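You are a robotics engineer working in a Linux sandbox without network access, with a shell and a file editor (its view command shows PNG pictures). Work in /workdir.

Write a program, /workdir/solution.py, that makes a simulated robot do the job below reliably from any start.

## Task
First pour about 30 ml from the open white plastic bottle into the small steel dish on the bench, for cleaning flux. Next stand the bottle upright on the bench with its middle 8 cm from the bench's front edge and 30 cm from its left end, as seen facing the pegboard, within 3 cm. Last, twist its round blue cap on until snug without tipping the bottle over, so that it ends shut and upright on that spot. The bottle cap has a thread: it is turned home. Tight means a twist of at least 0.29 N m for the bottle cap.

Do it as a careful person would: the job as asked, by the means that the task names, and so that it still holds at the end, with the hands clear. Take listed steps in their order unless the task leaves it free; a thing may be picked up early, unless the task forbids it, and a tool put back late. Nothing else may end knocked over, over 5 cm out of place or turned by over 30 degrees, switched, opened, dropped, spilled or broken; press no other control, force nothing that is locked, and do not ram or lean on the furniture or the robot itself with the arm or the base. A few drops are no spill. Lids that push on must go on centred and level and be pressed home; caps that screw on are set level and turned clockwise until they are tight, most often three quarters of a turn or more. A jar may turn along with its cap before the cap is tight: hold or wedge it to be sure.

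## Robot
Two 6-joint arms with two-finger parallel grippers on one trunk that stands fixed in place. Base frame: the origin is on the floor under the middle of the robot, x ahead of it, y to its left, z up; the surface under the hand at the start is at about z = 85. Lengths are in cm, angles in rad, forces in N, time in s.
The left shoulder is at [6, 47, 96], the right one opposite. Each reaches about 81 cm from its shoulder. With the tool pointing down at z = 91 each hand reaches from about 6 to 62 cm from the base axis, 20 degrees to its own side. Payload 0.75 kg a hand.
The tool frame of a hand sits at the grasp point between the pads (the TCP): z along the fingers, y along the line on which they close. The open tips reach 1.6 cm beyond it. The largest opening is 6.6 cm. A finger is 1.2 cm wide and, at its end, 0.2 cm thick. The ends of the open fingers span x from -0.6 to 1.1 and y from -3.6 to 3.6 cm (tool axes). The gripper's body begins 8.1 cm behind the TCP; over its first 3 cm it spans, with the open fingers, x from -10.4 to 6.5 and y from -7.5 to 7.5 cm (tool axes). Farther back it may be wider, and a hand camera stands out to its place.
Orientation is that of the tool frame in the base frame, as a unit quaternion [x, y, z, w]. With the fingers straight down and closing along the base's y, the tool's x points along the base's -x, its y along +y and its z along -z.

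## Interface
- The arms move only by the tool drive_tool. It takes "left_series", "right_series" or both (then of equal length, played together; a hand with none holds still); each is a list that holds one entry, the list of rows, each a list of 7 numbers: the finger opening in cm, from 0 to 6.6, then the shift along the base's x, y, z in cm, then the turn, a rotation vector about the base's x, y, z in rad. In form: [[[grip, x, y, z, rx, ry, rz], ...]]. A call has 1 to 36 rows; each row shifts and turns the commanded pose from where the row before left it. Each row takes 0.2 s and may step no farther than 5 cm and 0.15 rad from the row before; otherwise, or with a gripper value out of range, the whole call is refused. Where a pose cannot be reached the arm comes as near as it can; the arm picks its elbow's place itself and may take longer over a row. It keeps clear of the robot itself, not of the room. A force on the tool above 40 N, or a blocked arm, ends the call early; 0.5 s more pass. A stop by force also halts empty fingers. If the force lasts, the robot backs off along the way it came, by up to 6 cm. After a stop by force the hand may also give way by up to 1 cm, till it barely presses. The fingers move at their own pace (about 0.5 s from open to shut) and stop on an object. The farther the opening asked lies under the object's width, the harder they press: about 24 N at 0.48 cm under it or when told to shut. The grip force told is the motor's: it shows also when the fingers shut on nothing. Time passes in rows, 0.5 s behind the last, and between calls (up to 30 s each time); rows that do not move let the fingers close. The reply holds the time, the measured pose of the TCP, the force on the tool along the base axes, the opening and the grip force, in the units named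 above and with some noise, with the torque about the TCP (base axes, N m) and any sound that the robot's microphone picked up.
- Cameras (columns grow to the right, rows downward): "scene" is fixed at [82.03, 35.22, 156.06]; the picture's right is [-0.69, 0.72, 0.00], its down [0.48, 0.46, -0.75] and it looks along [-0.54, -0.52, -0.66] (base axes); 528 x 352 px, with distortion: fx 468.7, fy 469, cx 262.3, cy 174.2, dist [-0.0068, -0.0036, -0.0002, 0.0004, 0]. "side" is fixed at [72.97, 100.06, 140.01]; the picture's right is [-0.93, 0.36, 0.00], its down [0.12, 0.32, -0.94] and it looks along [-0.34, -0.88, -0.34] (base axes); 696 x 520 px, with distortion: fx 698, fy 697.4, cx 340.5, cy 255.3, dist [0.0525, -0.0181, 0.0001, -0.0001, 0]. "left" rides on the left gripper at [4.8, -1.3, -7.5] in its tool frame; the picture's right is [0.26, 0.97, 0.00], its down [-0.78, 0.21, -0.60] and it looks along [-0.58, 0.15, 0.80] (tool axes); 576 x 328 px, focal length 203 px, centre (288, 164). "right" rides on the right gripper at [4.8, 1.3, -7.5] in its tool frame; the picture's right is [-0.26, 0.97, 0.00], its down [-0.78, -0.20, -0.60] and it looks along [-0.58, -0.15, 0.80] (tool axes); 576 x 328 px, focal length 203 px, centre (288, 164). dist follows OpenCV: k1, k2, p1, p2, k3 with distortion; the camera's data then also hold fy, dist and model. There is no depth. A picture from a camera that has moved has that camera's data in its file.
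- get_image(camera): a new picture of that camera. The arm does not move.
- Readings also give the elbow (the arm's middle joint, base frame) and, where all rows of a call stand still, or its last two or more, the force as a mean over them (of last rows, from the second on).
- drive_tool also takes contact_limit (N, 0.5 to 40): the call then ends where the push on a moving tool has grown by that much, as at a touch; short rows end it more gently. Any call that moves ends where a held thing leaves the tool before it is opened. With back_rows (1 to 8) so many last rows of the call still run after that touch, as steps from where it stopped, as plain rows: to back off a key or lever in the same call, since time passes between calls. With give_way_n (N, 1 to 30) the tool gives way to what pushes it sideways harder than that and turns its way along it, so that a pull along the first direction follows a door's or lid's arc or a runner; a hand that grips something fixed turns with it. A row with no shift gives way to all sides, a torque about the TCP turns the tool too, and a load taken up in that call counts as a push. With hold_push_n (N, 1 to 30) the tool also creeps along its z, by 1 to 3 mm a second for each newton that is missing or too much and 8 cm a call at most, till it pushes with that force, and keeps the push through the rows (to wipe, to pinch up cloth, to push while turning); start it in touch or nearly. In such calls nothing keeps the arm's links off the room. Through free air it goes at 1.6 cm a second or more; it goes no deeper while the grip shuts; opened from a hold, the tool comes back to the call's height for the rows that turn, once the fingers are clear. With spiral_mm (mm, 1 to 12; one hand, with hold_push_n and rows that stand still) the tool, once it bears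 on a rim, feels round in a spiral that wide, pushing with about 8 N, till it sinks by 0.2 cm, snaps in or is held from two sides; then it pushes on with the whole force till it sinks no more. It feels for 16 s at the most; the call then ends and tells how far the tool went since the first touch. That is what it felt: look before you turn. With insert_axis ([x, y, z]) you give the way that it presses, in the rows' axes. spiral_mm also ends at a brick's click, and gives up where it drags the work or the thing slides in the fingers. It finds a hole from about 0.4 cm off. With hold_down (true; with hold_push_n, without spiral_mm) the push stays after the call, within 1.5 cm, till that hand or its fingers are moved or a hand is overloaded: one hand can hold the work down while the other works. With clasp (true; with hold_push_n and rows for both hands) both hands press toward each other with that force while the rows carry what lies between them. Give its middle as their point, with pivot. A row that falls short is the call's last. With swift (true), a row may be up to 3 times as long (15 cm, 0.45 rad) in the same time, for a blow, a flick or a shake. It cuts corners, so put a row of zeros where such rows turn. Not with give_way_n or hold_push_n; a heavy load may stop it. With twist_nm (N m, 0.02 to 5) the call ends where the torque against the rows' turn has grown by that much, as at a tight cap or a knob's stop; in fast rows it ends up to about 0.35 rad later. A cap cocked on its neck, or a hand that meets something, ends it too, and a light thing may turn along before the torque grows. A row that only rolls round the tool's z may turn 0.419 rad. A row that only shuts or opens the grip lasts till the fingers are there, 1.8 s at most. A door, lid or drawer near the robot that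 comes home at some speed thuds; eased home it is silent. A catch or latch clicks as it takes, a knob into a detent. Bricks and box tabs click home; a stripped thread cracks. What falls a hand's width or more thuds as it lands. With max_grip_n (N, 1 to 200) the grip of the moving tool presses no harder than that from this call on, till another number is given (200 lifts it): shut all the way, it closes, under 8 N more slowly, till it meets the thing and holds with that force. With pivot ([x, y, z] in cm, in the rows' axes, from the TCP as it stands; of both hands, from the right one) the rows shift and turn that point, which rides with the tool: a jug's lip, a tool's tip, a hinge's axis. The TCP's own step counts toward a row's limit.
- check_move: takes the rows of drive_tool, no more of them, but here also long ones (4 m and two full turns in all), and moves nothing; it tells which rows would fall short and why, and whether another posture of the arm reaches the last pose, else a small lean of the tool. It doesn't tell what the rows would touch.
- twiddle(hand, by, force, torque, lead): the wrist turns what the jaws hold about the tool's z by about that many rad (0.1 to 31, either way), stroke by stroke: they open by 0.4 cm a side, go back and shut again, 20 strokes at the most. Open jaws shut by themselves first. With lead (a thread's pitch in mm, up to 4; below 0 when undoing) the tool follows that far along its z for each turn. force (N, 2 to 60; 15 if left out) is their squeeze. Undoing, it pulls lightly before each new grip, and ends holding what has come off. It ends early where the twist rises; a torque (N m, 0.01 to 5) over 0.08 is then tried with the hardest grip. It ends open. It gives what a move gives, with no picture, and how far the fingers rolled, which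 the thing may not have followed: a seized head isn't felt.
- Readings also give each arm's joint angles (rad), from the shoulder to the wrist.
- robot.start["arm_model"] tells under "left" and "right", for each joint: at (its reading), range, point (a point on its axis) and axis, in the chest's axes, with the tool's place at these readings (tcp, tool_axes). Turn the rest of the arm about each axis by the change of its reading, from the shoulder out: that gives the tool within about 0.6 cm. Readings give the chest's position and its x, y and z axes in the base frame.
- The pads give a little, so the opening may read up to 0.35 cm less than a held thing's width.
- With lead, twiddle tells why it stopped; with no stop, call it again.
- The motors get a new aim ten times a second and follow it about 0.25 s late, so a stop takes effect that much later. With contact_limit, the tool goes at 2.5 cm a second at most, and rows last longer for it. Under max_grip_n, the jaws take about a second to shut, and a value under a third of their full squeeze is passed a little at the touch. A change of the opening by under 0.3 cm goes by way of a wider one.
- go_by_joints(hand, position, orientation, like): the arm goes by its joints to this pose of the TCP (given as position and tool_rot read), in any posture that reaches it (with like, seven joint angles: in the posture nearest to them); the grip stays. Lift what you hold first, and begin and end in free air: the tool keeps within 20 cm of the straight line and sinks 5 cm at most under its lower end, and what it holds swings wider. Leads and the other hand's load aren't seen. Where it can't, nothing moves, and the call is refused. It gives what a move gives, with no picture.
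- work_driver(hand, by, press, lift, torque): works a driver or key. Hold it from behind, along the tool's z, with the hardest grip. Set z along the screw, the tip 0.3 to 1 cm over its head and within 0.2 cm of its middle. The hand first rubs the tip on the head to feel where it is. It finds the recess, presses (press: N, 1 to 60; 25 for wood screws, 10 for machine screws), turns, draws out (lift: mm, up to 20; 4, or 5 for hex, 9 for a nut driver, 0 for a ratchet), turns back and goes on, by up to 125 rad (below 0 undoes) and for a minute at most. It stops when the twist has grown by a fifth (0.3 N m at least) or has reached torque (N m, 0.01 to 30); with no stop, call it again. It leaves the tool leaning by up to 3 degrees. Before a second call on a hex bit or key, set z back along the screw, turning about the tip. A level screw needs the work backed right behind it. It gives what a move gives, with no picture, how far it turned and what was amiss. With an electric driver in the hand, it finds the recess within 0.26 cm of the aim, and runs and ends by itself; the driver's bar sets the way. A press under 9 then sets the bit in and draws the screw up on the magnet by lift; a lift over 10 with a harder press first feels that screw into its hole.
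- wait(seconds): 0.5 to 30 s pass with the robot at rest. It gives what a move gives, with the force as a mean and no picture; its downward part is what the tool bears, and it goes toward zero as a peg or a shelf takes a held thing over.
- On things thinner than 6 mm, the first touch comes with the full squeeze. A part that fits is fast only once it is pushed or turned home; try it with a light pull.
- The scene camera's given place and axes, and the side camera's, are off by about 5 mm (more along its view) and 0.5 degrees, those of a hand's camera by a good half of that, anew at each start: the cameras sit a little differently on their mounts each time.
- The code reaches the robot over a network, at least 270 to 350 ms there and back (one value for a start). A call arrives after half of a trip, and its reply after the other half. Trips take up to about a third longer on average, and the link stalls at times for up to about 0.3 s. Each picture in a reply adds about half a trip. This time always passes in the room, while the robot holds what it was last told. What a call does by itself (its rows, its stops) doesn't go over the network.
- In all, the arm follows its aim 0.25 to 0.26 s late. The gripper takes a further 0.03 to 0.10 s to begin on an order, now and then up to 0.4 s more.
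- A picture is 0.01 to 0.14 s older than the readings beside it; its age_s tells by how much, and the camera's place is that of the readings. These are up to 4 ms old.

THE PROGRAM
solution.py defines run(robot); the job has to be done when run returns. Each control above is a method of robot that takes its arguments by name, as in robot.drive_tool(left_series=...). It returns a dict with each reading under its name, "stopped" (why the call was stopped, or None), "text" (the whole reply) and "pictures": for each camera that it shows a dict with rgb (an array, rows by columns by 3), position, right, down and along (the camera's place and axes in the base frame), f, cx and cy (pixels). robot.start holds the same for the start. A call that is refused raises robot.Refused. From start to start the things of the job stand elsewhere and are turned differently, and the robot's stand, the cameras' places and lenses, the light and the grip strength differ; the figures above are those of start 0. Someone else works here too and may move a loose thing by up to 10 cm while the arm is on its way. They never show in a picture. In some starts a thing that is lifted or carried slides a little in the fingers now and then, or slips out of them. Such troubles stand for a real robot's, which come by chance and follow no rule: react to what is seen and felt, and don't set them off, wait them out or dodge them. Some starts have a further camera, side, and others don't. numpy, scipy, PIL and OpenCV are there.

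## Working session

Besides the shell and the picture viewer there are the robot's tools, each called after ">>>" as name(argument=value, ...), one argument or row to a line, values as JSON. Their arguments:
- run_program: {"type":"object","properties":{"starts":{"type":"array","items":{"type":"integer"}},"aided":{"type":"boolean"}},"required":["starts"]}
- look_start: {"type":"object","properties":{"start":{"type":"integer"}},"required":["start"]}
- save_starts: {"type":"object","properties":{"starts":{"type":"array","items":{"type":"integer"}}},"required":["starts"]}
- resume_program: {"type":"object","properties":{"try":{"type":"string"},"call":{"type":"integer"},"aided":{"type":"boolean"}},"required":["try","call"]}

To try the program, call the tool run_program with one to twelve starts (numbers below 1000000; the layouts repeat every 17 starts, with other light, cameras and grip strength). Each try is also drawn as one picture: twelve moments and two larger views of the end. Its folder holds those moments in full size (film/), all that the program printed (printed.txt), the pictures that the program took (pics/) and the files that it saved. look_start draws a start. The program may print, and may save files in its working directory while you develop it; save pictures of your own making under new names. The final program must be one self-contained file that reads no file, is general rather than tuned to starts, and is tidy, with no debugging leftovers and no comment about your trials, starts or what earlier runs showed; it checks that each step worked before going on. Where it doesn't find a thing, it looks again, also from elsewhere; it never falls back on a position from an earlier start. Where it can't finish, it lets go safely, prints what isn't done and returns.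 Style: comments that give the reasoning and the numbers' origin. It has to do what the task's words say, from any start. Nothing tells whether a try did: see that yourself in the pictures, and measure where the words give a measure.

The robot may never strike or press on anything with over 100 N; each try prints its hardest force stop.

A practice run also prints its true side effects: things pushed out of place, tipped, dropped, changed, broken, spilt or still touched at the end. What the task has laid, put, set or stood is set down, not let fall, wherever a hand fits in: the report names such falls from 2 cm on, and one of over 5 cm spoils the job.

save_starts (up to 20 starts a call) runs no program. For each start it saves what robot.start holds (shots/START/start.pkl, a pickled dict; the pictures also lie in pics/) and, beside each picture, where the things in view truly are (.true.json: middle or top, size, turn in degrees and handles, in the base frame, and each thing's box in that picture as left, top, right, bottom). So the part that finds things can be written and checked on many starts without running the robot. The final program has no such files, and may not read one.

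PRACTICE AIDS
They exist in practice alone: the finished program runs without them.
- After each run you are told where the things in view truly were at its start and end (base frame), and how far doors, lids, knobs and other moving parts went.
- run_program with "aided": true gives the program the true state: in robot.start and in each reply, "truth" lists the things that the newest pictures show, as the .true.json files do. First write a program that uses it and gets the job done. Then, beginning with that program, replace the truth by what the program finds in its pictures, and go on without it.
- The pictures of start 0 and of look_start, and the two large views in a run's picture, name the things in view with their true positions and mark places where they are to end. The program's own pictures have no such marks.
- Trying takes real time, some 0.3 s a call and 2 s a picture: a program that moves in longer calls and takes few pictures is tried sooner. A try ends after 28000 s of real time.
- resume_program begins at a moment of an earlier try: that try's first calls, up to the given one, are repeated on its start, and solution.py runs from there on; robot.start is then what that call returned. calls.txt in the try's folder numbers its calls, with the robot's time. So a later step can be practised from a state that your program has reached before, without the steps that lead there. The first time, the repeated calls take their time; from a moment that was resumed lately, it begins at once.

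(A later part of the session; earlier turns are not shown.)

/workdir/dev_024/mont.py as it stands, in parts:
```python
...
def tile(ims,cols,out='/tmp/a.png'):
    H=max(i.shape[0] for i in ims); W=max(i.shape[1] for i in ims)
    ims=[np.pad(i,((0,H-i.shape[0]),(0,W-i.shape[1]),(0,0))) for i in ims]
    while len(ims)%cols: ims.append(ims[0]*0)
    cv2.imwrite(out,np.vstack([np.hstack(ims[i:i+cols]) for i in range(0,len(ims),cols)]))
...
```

>>> run_program(
  starts=[400,401,402,403,404,405,406,407,408,409,410,411],
)

```text
start 400: the program ran to its end; ended at 435 s after 256 calls; force stops 0; side effects: none; picture: runs/038_start400/film.png
truly, at the start (base frame, cm): alcohol bottle middle [48.5, 5.9, 91.4], turned 82.0 degrees; steel dish middle [32.5, 6.5, 86.6], turned 39.0 degrees; bench left end top [46.0, 0.0, 85.0], turned -90.0 degrees; bottle cap middle [35.0, -20.0, 85.8], turned -90.0 degrees; spare memory chip middle [55.2, -16.5, 85.8], turned -95.0 degrees; windowed chip middle [55.3, -22.2, 85.9], turned -92.0 degrees; flux brush middle [57.0, 0.0, 86.0], turned -86.0 degrees; chip tray middle [57.2, -20.0, 85.4], turned -90.0 degrees; spare memory chip middle [59.2, -16.5, 85.8], turned -86.0 degrees; windowed chip middle [59.1, -22.2, 85.9], turned -87.0 degrees; tester socket lever middle [58.5, -31.1, 90.1], turned to 0.0 degrees (shut 0.0, open 85.0); cartridge middle [65.9, -0.2, 86.0], turned -93.0 degrees; cartridge middle [65.9, -7.7, 86.0], turned -85.0 degrees
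truly, at the end (base frame, cm): alcohol bottle middle [35.7, -9.4, 91.4], turned 74.0 degrees; steel dish middle [32.5, 6.5, 86.6], turned 39.0 degrees; bench left end top [46.0, 0.0, 85.0], turned -90.0 degrees; bottle cap middle [35.7, -9.4, 97.4], turned -99.0 degrees; tester socket lever middle [58.5, -31.1, 90.1], turned to 0.0 degrees (shut 0.0, open 85.0); windowed chip middle [55.3, -22.2, 85.9], turned -92.0 degrees; spare memory chip middle [55.2, -16.5, 85.8], turned -95.0 degrees; test key middle [59.2, -37.0, 87.8], slid to -0.0 (shut 0.0, open 0.2); chip tray middle [57.2, -20.0, 85.4], turned -90.0 degrees; windowed chip middle [59.1, -22.2, 85.9], turned -87.0 degrees
truly, parts that move: tester socket lever turns from 0 (shut) to 85 (open) degrees: 0 at the start, 0 to 0 on the way, 0 at the end; test key slides from 0 (shut) to 2 (open) mm: -0 at the start, -0 to -0 on the way, -0 at the end; eraser start key slides from 0 (shut) to 2 (open) mm: -0 at the start, -0 to -0 on the way, -0 at the end; eraser drawer slides from 0 (shut) to 85 (open) mm: 0 at the start, 0 to 0 on the way, 0 at the end; eraser timer dial turns from 0 (shut) to 270 (open) degrees: 0 at the start, 0 to 0 on the way, 0 at the end
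Done: about 31 ml are poured, the bottle stands on its spot, and its cap is tight.

start 401: the program ran to its end; ended at 450 s after 274 calls; force stops 0; side effects: none; picture: runs/038_start401/film.png
truly, at the start (base frame, cm): alcohol bottle middle [44.8, -1.0, 91.4], turned -100.0 degrees; steel dish middle [33.4, 5.9, 86.6], turned -134.0 degrees; bench left end top [41.0, 5.0, 85.0], turned -90.0 degrees; bottle cap middle [30.0, -15.0, 85.8], turned -90.0 degrees; windowed chip middle [50.3, -17.2, 85.9], turned -92.0 degrees; spare memory chip middle [50.2, -11.5, 85.8], turned -95.0 degrees; chip tray middle [52.2, -15.0, 85.4], turned -90.0 degrees; windowed chip middle [54.1, -17.2, 85.9], turned -87.0 degrees; spare memory chip middle [54.2, -11.5, 85.8], turned -86.0 degrees; test key middle [54.2, -32.0, 87.8], slid to -0.0 (shut 0.0, open 0.2); flux brush middle [52.4, 5.0, 86.0], turned -86.0 degrees; memory chip tester middle [56.7, -29.0, 87.2], turned -90.0 degrees; block battery middle [60.1, -21.4, 85.8], turned -6.0 degrees; block battery middle [62.0, -28.1, 88.8], turned -90.0 degrees; cartridge middle [60.9, -2.7, 86.0], turned -85.0 degrees; cartridge middle [60.9, 4.8, 86.0], turned -93.0 degrees
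truly, at the end (base frame, cm): alcohol bottle middle [29.8, -4.9, 91.4], turned -118.0 degrees; steel dish middle [33.4, 5.9, 86.6], turned -134.0 degrees; bench left end top [41.0, 5.0, 85.0], turned -90.0 degrees; bottle cap middle [29.8, -4.9, 97.4], turned 72.0 degrees; tester socket lever middle [53.5, -26.1, 90.1], turned to 0.0 degrees (shut 0.0, open 85.0); test key middle [54.2, -32.0, 87.8], slid to -0.0 (shut 0.0, open 0.2); windowed chip middle [50.3, -17.2, 85.9], turned -92.0 degrees; spare memory chip middle [50.2, -11.5, 85.8], turned -95.0 degrees; memory chip tester middle [56.7, -29.0, 87.2], turned -90.0 degrees; chip tray middle [52.2, -15.0, 85.4], turned -90.0 degrees; windowed chip middle [54.1, -17.2, 85.9], turned -87.0 degrees; spare memory chip middle [54.2, -11.5, 85.8], turned -86.0 degrees
truly, parts that move: test key slides from 0 (shut) to 2 (open) mm: -0 at the start, -0 to -0 on the way, -0 at the end; eraser start key slides from 0 (shut) to 2 (open) mm: -0 at the start, -0 to -0 on the way, -0 at the end; eraser timer dial turns from 0 (shut) to 270 (open) degrees: 0 at the start, 0 to 0 on the way, 0 at the end; tester socket lever turns from 0 (shut) to 85 (open) degrees: 0 at the start, 0 to 0 on the way, 0 at the end; eraser drawer slides from 0 (shut) to 85 (open) mm: 0 at the start, 0 to 0 on the way, 0 at the end
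Done: about 30 ml are poured, the bottle stands on its spot, and its cap is tight.

start 402: the program ran to its end; ended at 406 s after 240 calls; force stops 0; side effects: none; picture: runs/038_start402/film.png
truly, at the start (base frame, cm): alcohol bottle middle [41.5, 4.6, 91.4], turned 168.0 degrees; steel dish middle [29.9, 18.0, 86.6], turned -115.0 degrees; bench left end top [41.0, 5.0, 85.0], turned -90.0 degrees; bottle cap middle [30.0, -15.0, 85.8], turned -90.0 degrees; spare memory chip middle [50.2, -11.5, 85.8], turned -95.0 degrees; flux brush middle [49.2, 10.8, 86.0], turned -86.0 degrees; windowed chip middle [50.3, -17.2, 85.9], turned -92.0 degrees; chip tray middle [52.2, -15.0, 85.4], turned -90.0 degrees; spare memory chip middle [54.2, -11.5, 85.8], turned -86.0 degrees; windowed chip middle [54.1, -17.2, 85.9], turned -87.0 degrees; tester socket lever middle [53.5, -26.0, 90.1], turned to 0.0 degrees (shut 0.0, open 85.0); cartridge middle [60.9, -2.7, 86.0], turned -85.0 degrees; test key middle [54.2, -32.0, 87.8], slid to -0.0 (shut 0.0, open 0.2); cartridge middle [60.9, 4.8, 86.0], turned -93.0 degrees; block battery middle [60.2, -21.4, 85.8], turned -6.0 degrees; memory chip tester middle [56.8, -29.0, 87.2], turned -90.0 degrees
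truly, at the end (base frame, cm): alcohol bottle middle [29.6, -5.0, 91.4], turned 164.0 degrees; steel dish middle [29.9, 18.0, 86.6], turned -114.0 degrees; bench left end top [41.0, 5.0, 85.0], turned -90.0 degrees; bottle cap middle [29.6, -5.0, 97.4], turned 75.0 degrees; tester socket lever middle [53.5, -26.0, 90.1], turned to 0.0 degrees (shut 0.0, open 85.0); test key middle [54.2, -32.0, 87.8], slid to -0.0 (shut 0.0, open 0.2); windowed chip middle [50.3, -17.2, 85.9], turned -92.0 degrees; spare memory chip middle [50.2, -11.5, 85.8], turned -95.0 degrees; chip tray middle [52.2, -15.0, 85.4], turned -90.0 degrees; memory chip tester middle [56.8, -29.0, 87.2], turned -90.0 degrees; windowed chip middle [54.1, -17.2, 85.9], turned -87.0 degrees; flux brush middle [49.2, 10.8, 86.0], turned -86.0 degrees
truly, parts that move: tester socket lever turns from 0 (shut) to 85 (open) degrees: 0 at the start, 0 to 0 on the way, 0 at the end; test key slides from 0 (shut) to 2 (open) mm: -0 at the start, -0 to -0 on the way, -0 at the end; eraser drawer slides from 0 (shut) to 85 (open) mm: 0 at the start, 0 to 0 on the way, 0 at the end; eraser timer dial turns from 0 (shut) to 270 (open) degrees: 0 at the start, 0 to 0 on the way, 0 at the end; eraser start key slides from 0 (shut) to 2 (open) mm: -0 at the start, -0 to -0 on the way, -0 at the end
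Done: about 31 ml are poured, the bottle stands on its spot, and its cap is tight.

start 403: the program ran to its end; ended at 401 s after 237 calls; force stops 0; side effects: none; picture: runs/038_start403/film.png
truly, at the start (base frame, cm): alcohol bottle middle [42.9, -9.6, 91.4], turned -93.0 degrees; steel dish middle [31.8, 4.2, 86.6], turned 174.0 degrees; bench left end top [41.0, 5.0, 85.0], turned -90.0 degrees; tester socket lever middle [53.5, -26.0, 90.1], turned to 0.0 degrees (shut 0.0, open 85.0); bottle cap middle [30.0, -15.0, 85.8], turned -90.0 degrees; test key middle [54.2, -32.0, 87.8], slid to -0.0 (shut 0.0, open 0.2); windowed chip middle [50.3, -17.2, 85.9], turned -92.0 degrees; memory chip tester middle [56.8, -29.0, 87.2], turned -90.0 degrees; windowed chip middle [54.1, -17.2, 85.9], turned -87.0 degrees; chip tray middle [52.2, -15.0, 85.4], turned -90.0 degrees; spare memory chip middle [50.2, -11.5, 85.8], turned -95.0 degrees; flux brush middle [49.2, -0.1, 86.0], turned -86.0 degrees; block battery middle [62.0, -28.0, 88.8], turned -90.0 degrees; spare memory chip middle [54.2, -11.5, 85.8], turned -86.0 degrees; block battery middle [60.2, -21.4, 85.8], turned -6.0 degrees; eraser timer dial middle [67.4, -21.2, 88.4], turned to 0.0 degrees (shut 0.0, open 270.0)
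truly, at the end (base frame, cm): alcohol bottle middle [30.3, -4.9, 91.4], turned -95.0 degrees; steel dish middle [31.8, 4.2, 86.6], turned 174.0 degrees; bench left end top [41.0, 5.0, 85.0], turned -90.0 degrees; bottle cap middle [30.3, -4.9, 97.4], turned -97.0 degrees; tester socket lever middle [53.5, -26.0, 90.1], turned to 0.0 degrees (shut 0.0, open 85.0); test key middle [54.2, -32.0, 87.8], slid to -0.0 (shut 0.0, open 0.2); windowed chip middle [50.3, -17.2, 85.9], turned -92.0 degrees; spare memory chip middle [50.2, -11.5, 85.8], turned -95.0 degrees; memory chip tester middle [56.8, -29.0, 87.2], turned -90.0 degrees; chip tray middle [52.2, -15.0, 85.4], turned -90.0 degrees; windowed chip middle [54.1, -17.2, 85.9], turned -87.0 degrees
truly, parts that move: tester socket lever turns from 0 (shut) to 85 (open) degrees: 0 at the start, 0 to 0 on the way, 0 at the end; test key slides from 0 (shut) to 2 (open) mm: -0 at the start, -0 to -0 on the way, -0 at the end; eraser timer dial turns from 0 (shut) to 270 (open) degrees: 0 at the start, 0 to 0 on the way, 0 at the end; eraser start key slides from 0 (shut) to 2 (open) mm: -0 at the start, -0 to -0 on the way, -0 at the end; eraser drawer slides from 0 (shut) to 85 (open) mm: 0 at the start, 0 to 0 on the way, 0 at the end
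Done: about 28 ml are poured, the bottle stands on its spot, and its cap is tight.

start 404: the program ran to its end; ended at 396 s after 250 calls; force stops 0; side effects: none; picture: runs/038_start404/film.png
truly, at the start (base frame, cm): alcohol bottle middle [41.3, 13.8, 91.4], turned -39.0 degrees; steel dish middle [29.0, 16.1, 86.6], turned -92.0 degrees; bench left end top [41.0, 10.0, 85.0], turned -90.0 degrees; bottle cap middle [30.0, -10.0, 85.8], turned -90.0 degrees; spare memory chip middle [50.2, -6.5, 85.8], turned -95.0 degrees; windowed chip middle [50.3, -12.2, 85.9], turned -92.0 degrees; flux brush middle [49.2, 13.1, 86.0], turned -86.0 degrees; chip tray middle [52.2, -10.0, 85.4], turned -90.0 degrees; spare memory chip middle [54.2, -6.5, 85.8], turned -86.0 degrees; windowed chip middle [54.1, -12.2, 85.9], turned -87.0 degrees; tester socket lever middle [53.5, -21.0, 90.1], turned to 0.0 degrees (shut 0.0, open 85.0); cartridge middle [60.9, 2.3, 86.0], turned -85.0 degrees; test key middle [54.2, -27.0, 87.8], slid to -0.0 (shut 0.0, open 0.2); block battery middle [60.2, -16.4, 85.8], turned -6.0 degrees; cartridge middle [60.9, 9.8, 86.0], turned -93.0 degrees; memory chip tester middle [56.8, -24.0, 87.2], turned -90.0 degrees
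truly, at the end (base frame, cm): alcohol bottle middle [29.9, -0.5, 91.4], turned -81.0 degrees; steel dish middle [29.0, 16.1, 86.6], turned -92.0 degrees; bench left end top [41.0, 10.0, 85.0], turned -90.0 degrees; bottle cap middle [29.9, -0.5, 97.4], turned 95.0 degrees; tester socket lever middle [53.5, -21.0, 90.1], turned to 0.0 degrees (shut 0.0, open 85.0); test key middle [54.2, -27.0, 87.8], slid to -0.0 (shut 0.0, open 0.2); flux brush middle [49.2, 13.1, 86.0], turned -86.0 degrees; windowed chip middle [50.3, -12.2, 85.9], turned -92.0 degrees; memory chip tester middle [56.8, -24.0, 87.2], turned -90.0 degrees; windowed chip middle [54.1, -12.2, 85.9], turned -87.0 degrees; chip tray middle [52.2, -10.0, 85.4], turned -90.0 degrees; spare memory chip middle [50.2, -6.5, 85.8], turned -95.0 degrees
truly, parts that move: tester socket lever turns from 0 (shut) to 85 (open) degrees: 0 at the start, 0 to 0 on the way, 0 at the end; test key slides from 0 (shut) to 2 (open) mm: -0 at the start, -0 to -0 on the way, -0 at the end; eraser start key slides from 0 (shut) to 2 (open) mm: -0 at the start, -0 to -0 on the way, -0 at the end; eraser drawer slides from 0 (shut) to 85 (open) mm: 0 at the start, 0 to 0 on the way, 0 at the end
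Done: about 31 ml are poured, the bottle stands on its spot, and its cap is tight.

start 405: the program ran to its end; ended at 440 s after 274 calls; force stops 0; side effects: none; picture: runs/038_start405/film.png
truly, at the start (base frame, cm): alcohol bottle middle [40.4, 8.2, 91.4], turned -100.0 degrees; steel dish middle [37.6, 23.3, 86.6], turned -161.0 degrees; bench left end top [41.0, 10.0, 85.0], turned -90.0 degrees; bottle cap middle [30.0, -10.0, 85.8], turned -90.0 degrees; flux brush middle [49.2, 19.0, 86.0], turned -86.0 degrees; spare memory chip middle [50.2, -6.5, 85.8], turned -95.0 degrees; windowed chip middle [50.3, -12.2, 85.9], turned -92.0 degrees; tester socket lever middle [53.5, -21.1, 90.1], turned to 0.0 degrees (shut 0.0, open 85.0); chip tray middle [52.2, -10.0, 85.4], turned -90.0 degrees; windowed chip middle [54.1, -12.2, 85.9], turned -87.0 degrees; spare memory chip middle [54.2, -6.5, 85.8], turned -86.0 degrees; test key middle [54.2, -27.0, 87.8], slid to -0.0 (shut 0.0, open 0.2); memory chip tester middle [56.7, -24.0, 87.2], turned -90.0 degrees; cartridge middle [60.9, 9.8, 86.0], turned -93.0 degrees; block battery middle [60.1, -16.4, 85.8], turned -6.0 degrees; cartridge middle [60.9, 2.3, 86.0], turned -85.0 degrees
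truly, at the end (base frame, cm): alcohol bottle middle [30.5, -0.5, 91.4], turned -99.0 degrees; steel dish middle [37.6, 23.3, 86.6], turned -161.0 degrees; bench left end top [41.0, 10.0, 85.0], turned -90.0 degrees; bottle cap middle [30.5, -0.5, 97.4], turned -81.0 degrees; tester socket lever middle [53.5, -21.1, 90.1], turned to 0.0 degrees (shut 0.0, open 85.0); test key middle [54.2, -27.0, 87.8], slid to -0.0 (shut 0.0, open 0.2); flux brush middle [49.2, 19.0, 86.0], turned -86.0 degrees; windowed chip middle [50.3, -12.2, 85.9], turned -92.0 degrees; memory chip tester middle [56.7, -24.0, 87.2], turned -90.0 degrees; windowed chip middle [54.1, -12.2, 85.9], turned -87.0 degrees; chip tray middle [52.2, -10.0, 85.4], turned -90.0 degrees; spare memory chip middle [50.2, -6.5, 85.8], turned -95.0 degrees
truly, parts that move: tester socket lever turns from 0 (shut) to 85 (open) degrees: 0 at the start, 0 to 0 on the way, 0 at the end; test key slides from 0 (shut) to 2 (open) mm: -0 at the start, -0 to -0 on the way, -0 at the end; eraser start key slides from 0 (shut) to 2 (open) mm: -0 at the start, -0 to -0 on the way, -0 at the end; eraser drawer slides from 0 (shut) to 85 (open) mm: 0 at the start, 0 to 0 on the way, 0 at the end; eraser timer dial turns from 0 (shut) to 270 (open) degrees: 0 at the start, 0 to 0 on the way, 0 at the end
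Done: about 29 ml are poured, the bottle stands on its spot, and its cap is tight.

start 406: the program ran to its end; ended at 404 s after 239 calls; force stops 0; side effects: none; picture: runs/038_start406/film.png
truly, at the start (base frame, cm): alcohol bottle middle [32.3, 2.8, 91.4], turned 25.0 degrees; steel dish middle [30.5, 18.2, 86.6], turned 81.0 degrees; bench left end top [41.0, 5.0, 85.0], turned -90.0 degrees; bottle cap middle [30.0, -15.0, 85.8], turned -90.0 degrees; flux brush middle [49.2, 7.9, 86.0], turned -86.0 degrees; spare memory chip middle [50.2, -11.5, 85.8], turned -95.0 degrees; windowed chip middle [50.3, -17.2, 85.9], turned -92.0 degrees; chip tray middle [52.2, -15.0, 85.4], turned -90.0 degrees; spare memory chip middle [54.2, -11.5, 85.8], turned -86.0 degrees; windowed chip middle [54.1, -17.2, 85.9], turned -87.0 degrees; test key middle [54.2, -32.0, 87.8], slid to -0.0 (shut 0.0, open 0.2); cartridge middle [60.9, 4.8, 86.0], turned -93.0 degrees; memory chip tester middle [56.7, -29.0, 87.2], turned -90.0 degrees; block battery middle [60.1, -21.4, 85.8], turned -6.0 degrees; cartridge middle [60.9, -2.7, 86.0], turned -85.0 degrees
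truly, at the end (base frame, cm): alcohol bottle middle [29.7, -4.4, 91.4], turned 16.0 degrees; steel dish middle [30.5, 18.2, 86.6], turned 81.0 degrees; bench left end top [41.0, 5.0, 85.0], turned -90.0 degrees; bottle cap middle [29.7, -4.4, 97.4], turned 82.0 degrees; tester socket lever middle [53.5, -26.1, 90.1], turned to 0.0 degrees (shut 0.0, open 85.0); test key middle [54.2, -32.0, 87.8], slid to -0.0 (shut 0.0, open 0.2); windowed chip middle [50.3, -17.2, 85.9], turned -92.0 degrees; spare memory chip middle [50.2, -11.5, 85.8], turned -95.0 degrees; memory chip tester middle [56.7, -29.0, 87.2], turned -90.0 degrees; chip tray middle [52.2, -15.0, 85.4], turned -90.0 degrees; windowed chip middle [54.1, -17.2, 85.9], turned -87.0 degrees; flux brush middle [49.2, 7.9, 86.0], turned -86.0 degrees; spare memory chip middle [54.2, -11.5, 85.8], turned -86.0 degrees
truly, parts that move: test key slides from 0 (shut) to 2 (open) mm: -0 at the start, -0 to -0 on the way, -0 at the end; eraser start key slides from 0 (shut) to 2 (open) mm: -0 at the start, -0 to -0 on the way, -0 at the end; tester socket lever turns from 0 (shut) to 85 (open) degrees: 0 at the start, 0 to 0 on the way, 0 at the end
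Done: about 30 ml are poured, the bottle stands on its spot, and its cap is tight.

start 407: the program ran to its end; ended at 418 s after 252 calls; force stops 0; side effects: none; picture: runs/038_start407/film.png
truly, at the start (base frame, cm): alcohol bottle middle [41.8, 9.1, 91.4], turned -78.0 degrees; steel dish middle [29.5, 22.1, 86.6], turned 128.0 degrees; bench left end top [41.0, 10.0, 85.0], turned -90.0 degrees; bottle cap middle [30.0, -10.0, 85.8], turned -90.0 degrees; flux brush middle [49.2, 16.4, 86.0], turned -86.0 degrees; spare memory chip middle [50.2, -6.5, 85.8], turned -95.0 degrees; windowed chip middle [50.3, -12.2, 85.9], turned -92.0 degrees; chip tray middle [52.2, -10.0, 85.4], turned -90.0 degrees; tester socket lever middle [53.5, -21.1, 90.1], turned to 0.0 degrees (shut 0.0, open 85.0); spare memory chip middle [54.2, -6.5, 85.8], turned -86.0 degrees; windowed chip middle [54.1, -12.2, 85.9], turned -87.0 degrees; cartridge middle [60.9, 9.8, 86.0], turned -93.0 degrees; test key middle [54.2, -27.0, 87.8], slid to -0.0 (shut 0.0, open 0.2); memory chip tester middle [56.7, -24.0, 87.2], turned -90.0 degrees; block battery middle [60.1, -16.4, 85.8], turned -6.0 degrees; cartridge middle [60.9, 2.3, 86.0], turned -85.0 degrees
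truly, at the end (base frame, cm): alcohol bottle middle [29.4, -0.1, 91.4], turned -90.0 degrees; steel dish middle [29.5, 22.1, 86.6], turned 128.0 degrees; bench left end top [41.0, 10.0, 85.0], turned -90.0 degrees; bottle cap middle [29.4, -0.1, 97.4], turned -93.0 degrees; tester socket lever middle [53.5, -21.1, 90.1], turned to 0.0 degrees (shut 0.0, open 85.0); test key middle [54.2, -27.0, 87.8], slid to -0.0 (shut 0.0, open 0.2); flux brush middle [49.2, 16.4, 86.0], turned -86.0 degrees; windowed chip middle [50.3, -12.2, 85.9], turned -92.0 degrees; memory chip tester middle [56.7, -24.0, 87.2], turned -90.0 degrees; windowed chip middle [54.1, -12.2, 85.9], turned -87.0 degrees; chip tray middle [52.2, -10.0, 85.4], turned -90.0 degrees; spare memory chip middle [50.2, -6.5, 85.8], turned -95.0 degrees
truly, parts that move: tester socket lever turns from 0 (shut) to 85 (open) degrees: 0 at the start, 0 to 0 on the way, 0 at the end; test key slides from 0 (shut) to 2 (open) mm: -0 at the start, -0 to -0 on the way, -0 at the end; eraser start key slides from 0 (shut) to 2 (open) mm: -0 at the start, -0 to -0 on the way, -0 at the end; eraser drawer slides from 0 (shut) to 85 (open) mm: 0 at the start, 0 to 0 on the way, 0 at the end; eraser timer dial turns from 0 (shut) to 270 (open) degrees: 0 at the start, 0 to 0 on the way, 0 at the end
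Done: about 34 ml are poured, the bottle stands on its spot, and its cap is tight.

start 408: the program ran to its end; ended at 391 s after 241 calls; force stops 0; side effects: none; picture: runs/038_start408/film.png
truly, at the start (base frame, cm): alcohol bottle middle [48.3, -4.0, 91.4], turned 78.0 degrees; steel dish middle [37.6, 10.8, 86.6], turned -155.0 degrees; bench left end top [46.0, 0.0, 85.0], turned -90.0 degrees; bottle cap middle [35.0, -20.0, 85.8], turned -90.0 degrees; spare memory chip middle [55.2, -16.5, 85.8], turned -95.0 degrees; windowed chip middle [55.3, -22.2, 85.9], turned -92.0 degrees; flux brush middle [54.2, -3.2, 86.0], turned -86.0 degrees; chip tray middle [57.2, -20.0, 85.4], turned -90.0 degrees; tester socket lever middle [58.5, -31.1, 90.1], turned to 0.0 degrees (shut 0.0, open 85.0); spare memory chip middle [59.2, -16.5, 85.8], turned -86.0 degrees; windowed chip middle [59.1, -22.2, 85.9], turned -87.0 degrees; test key middle [59.2, -37.0, 87.8], slid to -0.0 (shut 0.0, open 0.2); memory chip tester middle [61.7, -34.0, 87.2], turned -90.0 degrees; block battery middle [65.1, -26.4, 85.8], turned -6.0 degrees; cartridge middle [65.9, -7.7, 86.0], turned -85.0 degrees; block battery middle [67.0, -33.1, 88.8], turned -90.0 degrees
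truly, at the end (base frame, cm): alcohol bottle middle [35.4, -10.0, 91.4], turned 80.0 degrees; steel dish middle [37.6, 10.8, 86.6], turned -155.0 degrees; bench left end top [46.0, 0.0, 85.0], turned -90.0 degrees; bottle cap middle [35.4, -10.0, 97.4], turned -109.0 degrees; tester socket lever middle [58.5, -31.1, 90.1], turned to 0.0 degrees (shut 0.0, open 85.0); windowed chip middle [55.3, -22.2, 85.9], turned -92.0 degrees; spare memory chip middle [55.2, -16.5, 85.8], turned -95.0 degrees; test key middle [59.2, -37.0, 87.8], slid to -0.0 (shut 0.0, open 0.2); chip tray middle [57.2, -20.0, 85.4], turned -90.0 degrees
truly, parts that move: tester socket lever turns from 0 (shut) to 85 (open) degrees: 0 at the start, 0 to 0 on the way, 0 at the end; test key slides from 0 (shut) to 2 (open) mm: -0 at the start, -0 to -0 on the way, -0 at the end; eraser drawer slides from 0 (shut) to 85 (open) mm: 0 at the start, 0 to 0 on the way, 0 at the end; eraser start key slides from 0 (shut) to 2 (open) mm: -0 at the start, -0 to -0 on the way, -0 at the end; eraser timer dial turns from 0 (shut) to 270 (open) degrees: 0 at the start, 0 to 0 on the way, 0 at the end
Done: about 32 ml are poured, the bottle stands on its spot, and its cap is tight.

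start 409: the program ran to its end; ended at 379 s after 224 calls; force stops 0; side effects: none; picture: runs/038_start409/film.png
truly, at the start (base frame, cm): alcohol bottle middle [41.1, 3.0, 91.4], turned -84.0 degrees; steel dish middle [42.1, 20.4, 86.6], turned 90.0 degrees; bench left end top [46.0, 5.0, 85.0], turned -90.0 degrees; bottle cap middle [35.0, -15.0, 85.8], turned -90.0 degrees; windowed chip middle [55.3, -17.2, 85.9], turned -92.0 degrees; spare memory chip middle [55.2, -11.5, 85.8], turned -95.0 degrees; tester socket lever middle [58.5, -26.0, 90.1], turned to 0.0 degrees (shut 0.0, open 85.0); chip tray middle [57.2, -15.0, 85.4], turned -90.0 degrees; flux brush middle [54.2, 14.0, 86.0], turned -86.0 degrees; windowed chip middle [59.1, -17.2, 85.9], turned -87.0 degrees; spare memory chip middle [59.2, -11.5, 85.8], turned -86.0 degrees; test key middle [59.2, -32.0, 87.8], slid to -0.0 (shut 0.0, open 0.2); memory chip tester middle [61.8, -29.0, 87.2], turned -90.0 degrees; block battery middle [65.2, -21.4, 85.8], turned -6.0 degrees; block battery middle [67.0, -28.0, 88.8], turned -90.0 degrees; cartridge middle [65.9, -2.7, 86.0], turned -85.0 degrees
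truly, at the end (base frame, cm): alcohol bottle middle [35.4, -4.5, 91.4], turned -84.0 degrees; steel dish middle [42.1, 20.4, 86.6], turned 90.0 degrees; bench left end top [46.0, 5.0, 85.0], turned -90.0 degrees; bottle cap middle [35.4, -4.5, 97.4], turned 77.0 degrees; tester socket lever middle [58.5, -26.0, 90.1], turned to 0.0 degrees (shut 0.0, open 85.0); windowed chip middle [55.3, -17.2, 85.9], turned -92.0 degrees; test key middle [59.2, -32.0, 87.8], slid to -0.0 (shut 0.0, open 0.2); flux brush middle [54.2, 14.0, 86.0], turned -86.0 degrees
truly, parts that move: tester socket lever turns from 0 (shut) to 85 (open) degrees: 0 at the start, 0 to 0 on the way, 0 at the end; test key slides from 0 (shut) to 2 (open) mm: -0 at the start, -0 to -0 on the way, -0 at the end; eraser drawer slides from 0 (shut) to 85 (open) mm: 0 at the start, 0 to 0 on the way, 0 at the end; eraser timer dial turns from 0 (shut) to 270 (open) degrees: 0 at the start, 0 to 0 on the way, 0 at the end
Done: about 31 ml are poured, the bottle stands on its spot, and its cap is tight.

start 410: the program ran to its end; ended at 397 s after 238 calls; force stops 0; side effects: none; picture: runs/038_start410/film.png
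truly, at the start (base frame, cm): alcohol bottle middle [28.4, 8.2, 91.4], turned 166.0 degrees; steel dish middle [40.8, 14.9, 86.6], turned 1.0 degrees; bench left end top [41.0, 5.0, 85.0], turned -90.0 degrees; bottle cap middle [30.0, -15.0, 85.8], turned -90.0 degrees; spare memory chip middle [50.2, -11.5, 85.8], turned -95.0 degrees; windowed chip middle [50.3, -17.2, 85.9], turned -92.0 degrees; chip tray middle [52.2, -15.0, 85.4], turned -90.0 degrees; spare memory chip middle [54.2, -11.5, 85.8], turned -86.0 degrees; flux brush middle [49.2, 12.5, 86.0], turned -86.0 degrees; windowed chip middle [54.1, -17.2, 85.9], turned -87.0 degrees; tester socket lever middle [53.5, -26.1, 90.1], turned to 0.0 degrees (shut 0.0, open 85.0); cartridge middle [60.9, -2.7, 86.0], turned -85.0 degrees; test key middle [54.2, -32.0, 87.8], slid to -0.0 (shut 0.0, open 0.2); cartridge middle [60.9, 4.8, 86.0], turned -93.0 degrees; block battery middle [60.1, -21.4, 85.8], turned -6.0 degrees; memory chip tester middle [56.7, -29.0, 87.2], turned -90.0 degrees
truly, at the end (base frame, cm): alcohol bottle middle [30.1, -5.1, 91.4], turned 173.0 degrees; steel dish middle [40.8, 14.9, 86.6], turned 1.0 degrees; bench left end top [41.0, 5.0, 85.0], turned -90.0 degrees; bottle cap middle [30.1, -5.1, 97.4], turned -104.0 degrees; tester socket lever middle [53.5, -26.1, 90.1], turned to 0.0 degrees (shut 0.0, open 85.0); test key middle [54.2, -32.0, 87.8], slid to -0.0 (shut 0.0, open 0.2); windowed chip middle [50.3, -17.2, 85.9], turned -92.0 degrees; flux brush middle [49.2, 12.5, 86.0], turned -86.0 degrees; spare memory chip middle [50.2, -11.5, 85.8], turned -95.0 degrees; memory chip tester middle [56.7, -29.0, 87.2], turned -90.0 degrees; chip tray middle [52.2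, -15.0, 85.4], turned -90.0 degrees; windowed chip middle [54.1, -17.2, 85.9], turned -87.0 degrees; spare memory chip middle [54.2, -11.5, 85.8], turned -86.0 degrees
truly, parts that move: tester socket lever turns from 0 (shut) to 85 (open) degrees: 0 at the start, 0 to 0 on the way, 0 at the end; test key slides from 0 (shut) to 2 (open) mm: -0 at the start, -0 to -0 on the way, -0 at the end; eraser start key slides from 0 (shut) to 2 (open) mm: -0 at the start, -0 to -0 on the way, -0 at the end; eraser drawer slides from 0 (shut) to 85 (open) mm: 0 at the start, 0 to 0 on the way, 0 at the end
Done: about 31 ml are poured, the bottle stands on its spot, and its cap is tight.

start 411: the program ran to its end; ended at 413 s after 226 calls; force stops 0; side effects: none; picture: runs/038_start411/film.png
truly, at the start (base frame, cm): alcohol bottle middle [37.6, 8.4, 91.4], turned 119.0 degrees; steel dish middle [28.8, 20.5, 86.6], turned 87.0 degrees; bench left end top [41.0, 5.0, 85.0], turned -90.0 degrees; bottle cap middle [30.0, -15.0, 85.8], turned -90.0 degrees; flux brush middle [49.2, 11.1, 86.0], turned -86.0 degrees; spare memory chip middle [50.2, -11.5, 85.8], turned -95.0 degrees; windowed chip middle [50.3, -17.2, 85.9], turned -92.0 degrees; chip tray middle [52.2, -15.0, 85.4], turned -90.0 degrees; spare memory chip middle [54.2, -11.5, 85.8], turned -86.0 degrees; windowed chip middle [54.1, -17.2, 85.9], turned -87.0 degrees; tester socket lever middle [53.5, -26.1, 90.1], turned to 0.0 degrees (shut 0.0, open 85.0); cartridge middle [60.9, 4.8, 86.0], turned -93.0 degrees; cartridge middle [60.9, -2.7, 86.0], turned -85.0 degrees; test key middle [54.2, -32.0, 87.8], slid to -0.0 (shut 0.0, open 0.2); block battery middle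 [60.1, -21.4, 85.8], turned -6.0 degrees; memory chip tester middle [56.7, -29.0, 87.2], turned -90.0 degrees
truly, at the end (base frame, cm): alcohol bottle middle [30.0, -4.8, 91.4], turned 118.0 degrees; steel dish middle [28.8, 20.5, 86.6], turned 87.0 degrees; bench left end top [41.0, 5.0, 85.0], turned -90.0 degrees; bottle cap middle [30.0, -4.8, 97.4], turned -79.0 degrees; tester socket lever middle [53.5, -26.1, 90.1], turned to 0.0 degrees (shut 0.0, open 85.0); test key middle [54.2, -32.0, 87.8], slid to -0.0 (shut 0.0, open 0.2); windowed chip middle [50.3, -17.2, 85.9], turned -92.0 degrees; spare memory chip middle [50.2, -11.5, 85.8], turned -95.0 degrees; chip tray middle [52.2, -15.0, 85.4], turned -90.0 degrees; memory chip tester middle [56.7, -29.0, 87.2], turned -90.0 degrees; windowed chip middle [54.1, -17.2, 85.9], turned -87.0 degrees; flux brush middle [49.2, 11.1, 86.0], turned -86.0 degrees; spare memory chip middle [54.2, -11.5, 85.8], turned -86.0 degrees; block battery middle [62.0, -28.1, 88.8], turned -90.0 degrees
truly, parts that move: tester socket lever turns from 0 (shut) to 85 (open) degrees: 0 at the start, 0 to 0 on the way, 0 at the end; test key slides from 0 (shut) to 2 (open) mm: -0 at the start, -0 to -0 on the way, -0 at the end; eraser start key slides from 0 (shut) to 2 (open) mm: -0 at the start, -0 to -0 on the way, -0 at the end
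Done: about 30 ml are poured, the bottle stands on its spot, and its cap is tight.
```

```bash
cd /workdir; ls runs/038_start407 runs/038_start407/film; python3 -c "
from PIL import Image
print(Image.open('runs/038_start407/film.png').size)
import glob
for f in sorted(glob.glob('runs/038_start407/film/*'))[-3:]: print(f,Image.open(f).size)"; cat runs/038_start407/printed.txt; cat dev/mont.py
```

```text
runs/038_start407:
calls.txt
film
film.png
pics
printed.txt
solution.py

runs/038_start407/film:
00_0s.png
01_46s.png
02_62s.png
03_87s.png
04_117s.png
05_146s.png
06_174s.png
07_217s.png
08_255s.png
09_316s.png
10_373s.png
11_418s.png
(1280, 1000)
runs/038_start407/film/09_316s.png (640, 400)
runs/038_start407/film/10_373s.png (640, 400)
runs/038_start407/film/11_418s.png (640, 400)
Done: about 34 ml are poured, the bottle stands on its spot, and its cap is tight.
import sys,pickle,cv2,numpy as np,glob,os
def mont(files,cols,scale=1,out='/tmp/a.png',crop=None):
    ims=[]
    for f in files:
        im=pickle.load(open(f,'rb'))['pic']['rgb'][:,:,::-1] if f.endswith('pkl') else cv2.imread(f)
        if crop: im=im[crop[1]:crop[3],crop[0]:crop[2]]
        im=cv2.resize(im,None,fx=scale,fy=scale,interpolation=cv2.INTER_CUBIC if scale>=1 else cv2.INTER_AREA)
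        cv2.putText(im,os.path.basename(f)[:-4],(4,14),0,.45,(0,255,255),1); ims.append(im)
    tile(ims,cols,out)
def tile(ims,cols,out='/tmp/a.png'):
    H=max(i.shape[0] for i in ims); W=max(i.shape[1] for i in ims)
    ims=[np.pad(i,((0,H-i.shape[0]),(0,W-i.shape[1]),(0,0))) for i in ims]
    while len(ims)%cols: ims.append(ims[0]*0)
    cv2.imwrite(out,np.vstack([np.hstack(ims[i:i+cols]) for i in range(0,len(ims),cols)]))
if __name__=='__main__':
    a=sys.argv[1:]; crop=None
    if a[2].startswith('crop='): crop=list(map(int,a[2][5:].split(','))); a.pop(2)
    mont(a[2:],int(a[0]),float(a[1]),crop=crop,out=os.environ.get('OUT','/tmp/a.png'))
```

View /workdir/runs/038_start407/film.png

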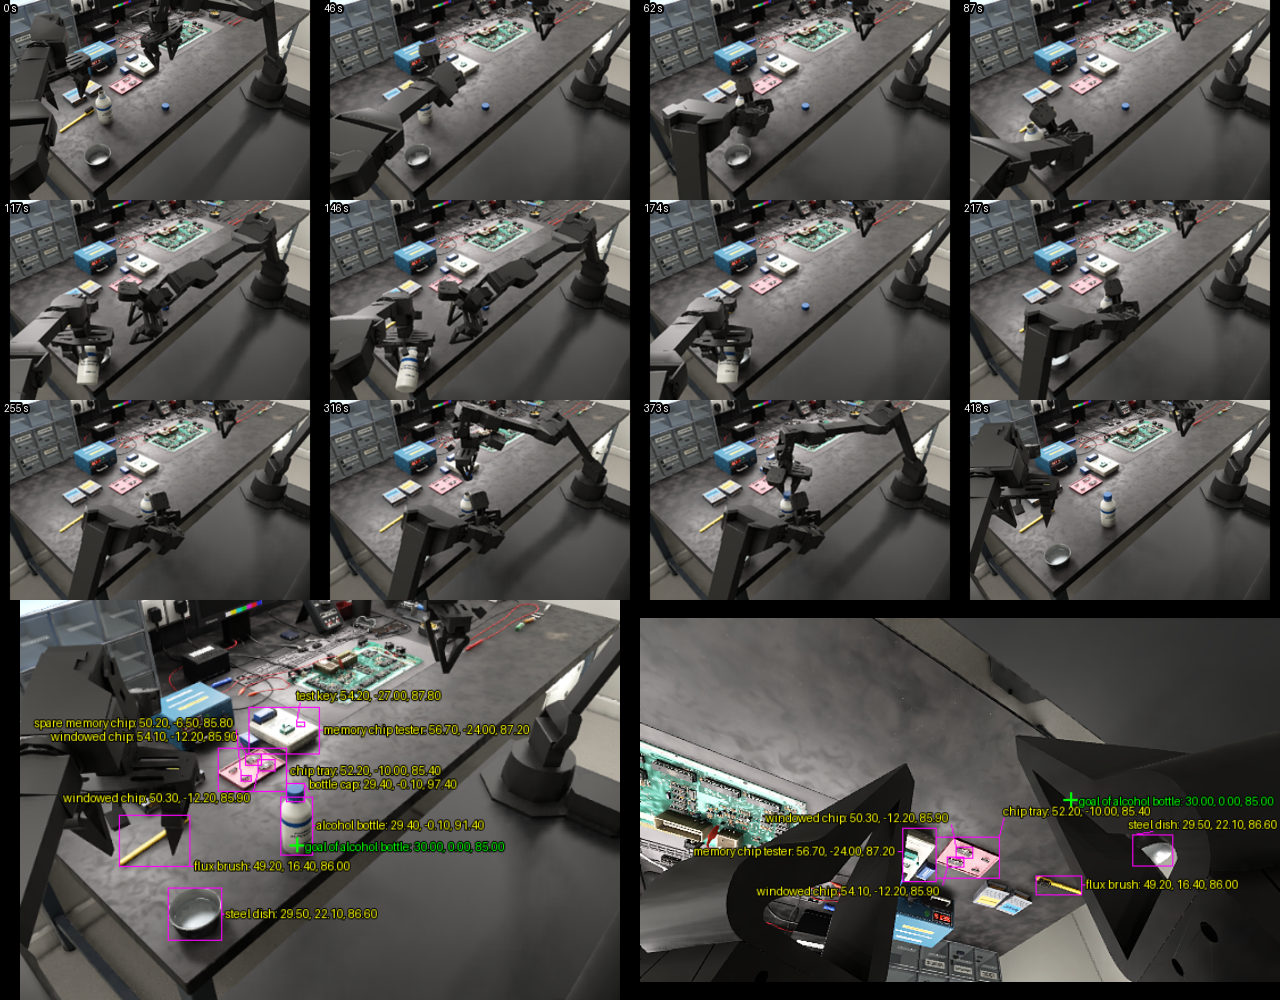

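```bash
cd /workdir; python3 - <<'E'
import sys,glob,cv2; sys.path.insert(0,'dev')
from mont import tile
ims=[]
for d in sorted(glob.glob('runs/038_*')):
    im=cv2.imread(sorted(glob.glob(d+'/film/*'))[-1])[90:400,60:430].copy(); cv2.putText(im,d[-3:],(4,14),0,.5,(0,255,255),1); ims.append(im)
tile(ims,4)
E
sed -n 1,12p runs/038_start407/calls.txt | cut -c1-150; ls runs/038_start407/pics | wc -l
```

```text
1 2.2 s drive_tool
2 3.2 s drive_tool
3 3.6 s get_image
4 6.0 s drive_tool
5 7.1 s drive_tool
6 7.4 s get_image
7 7.9 s get_image
8 8.4 s get_image
9 40.7 s drive_tool
10 41.8 s drive_tool
11 44.8 s drive_tool
12 45.8 s drive_tool
162
```

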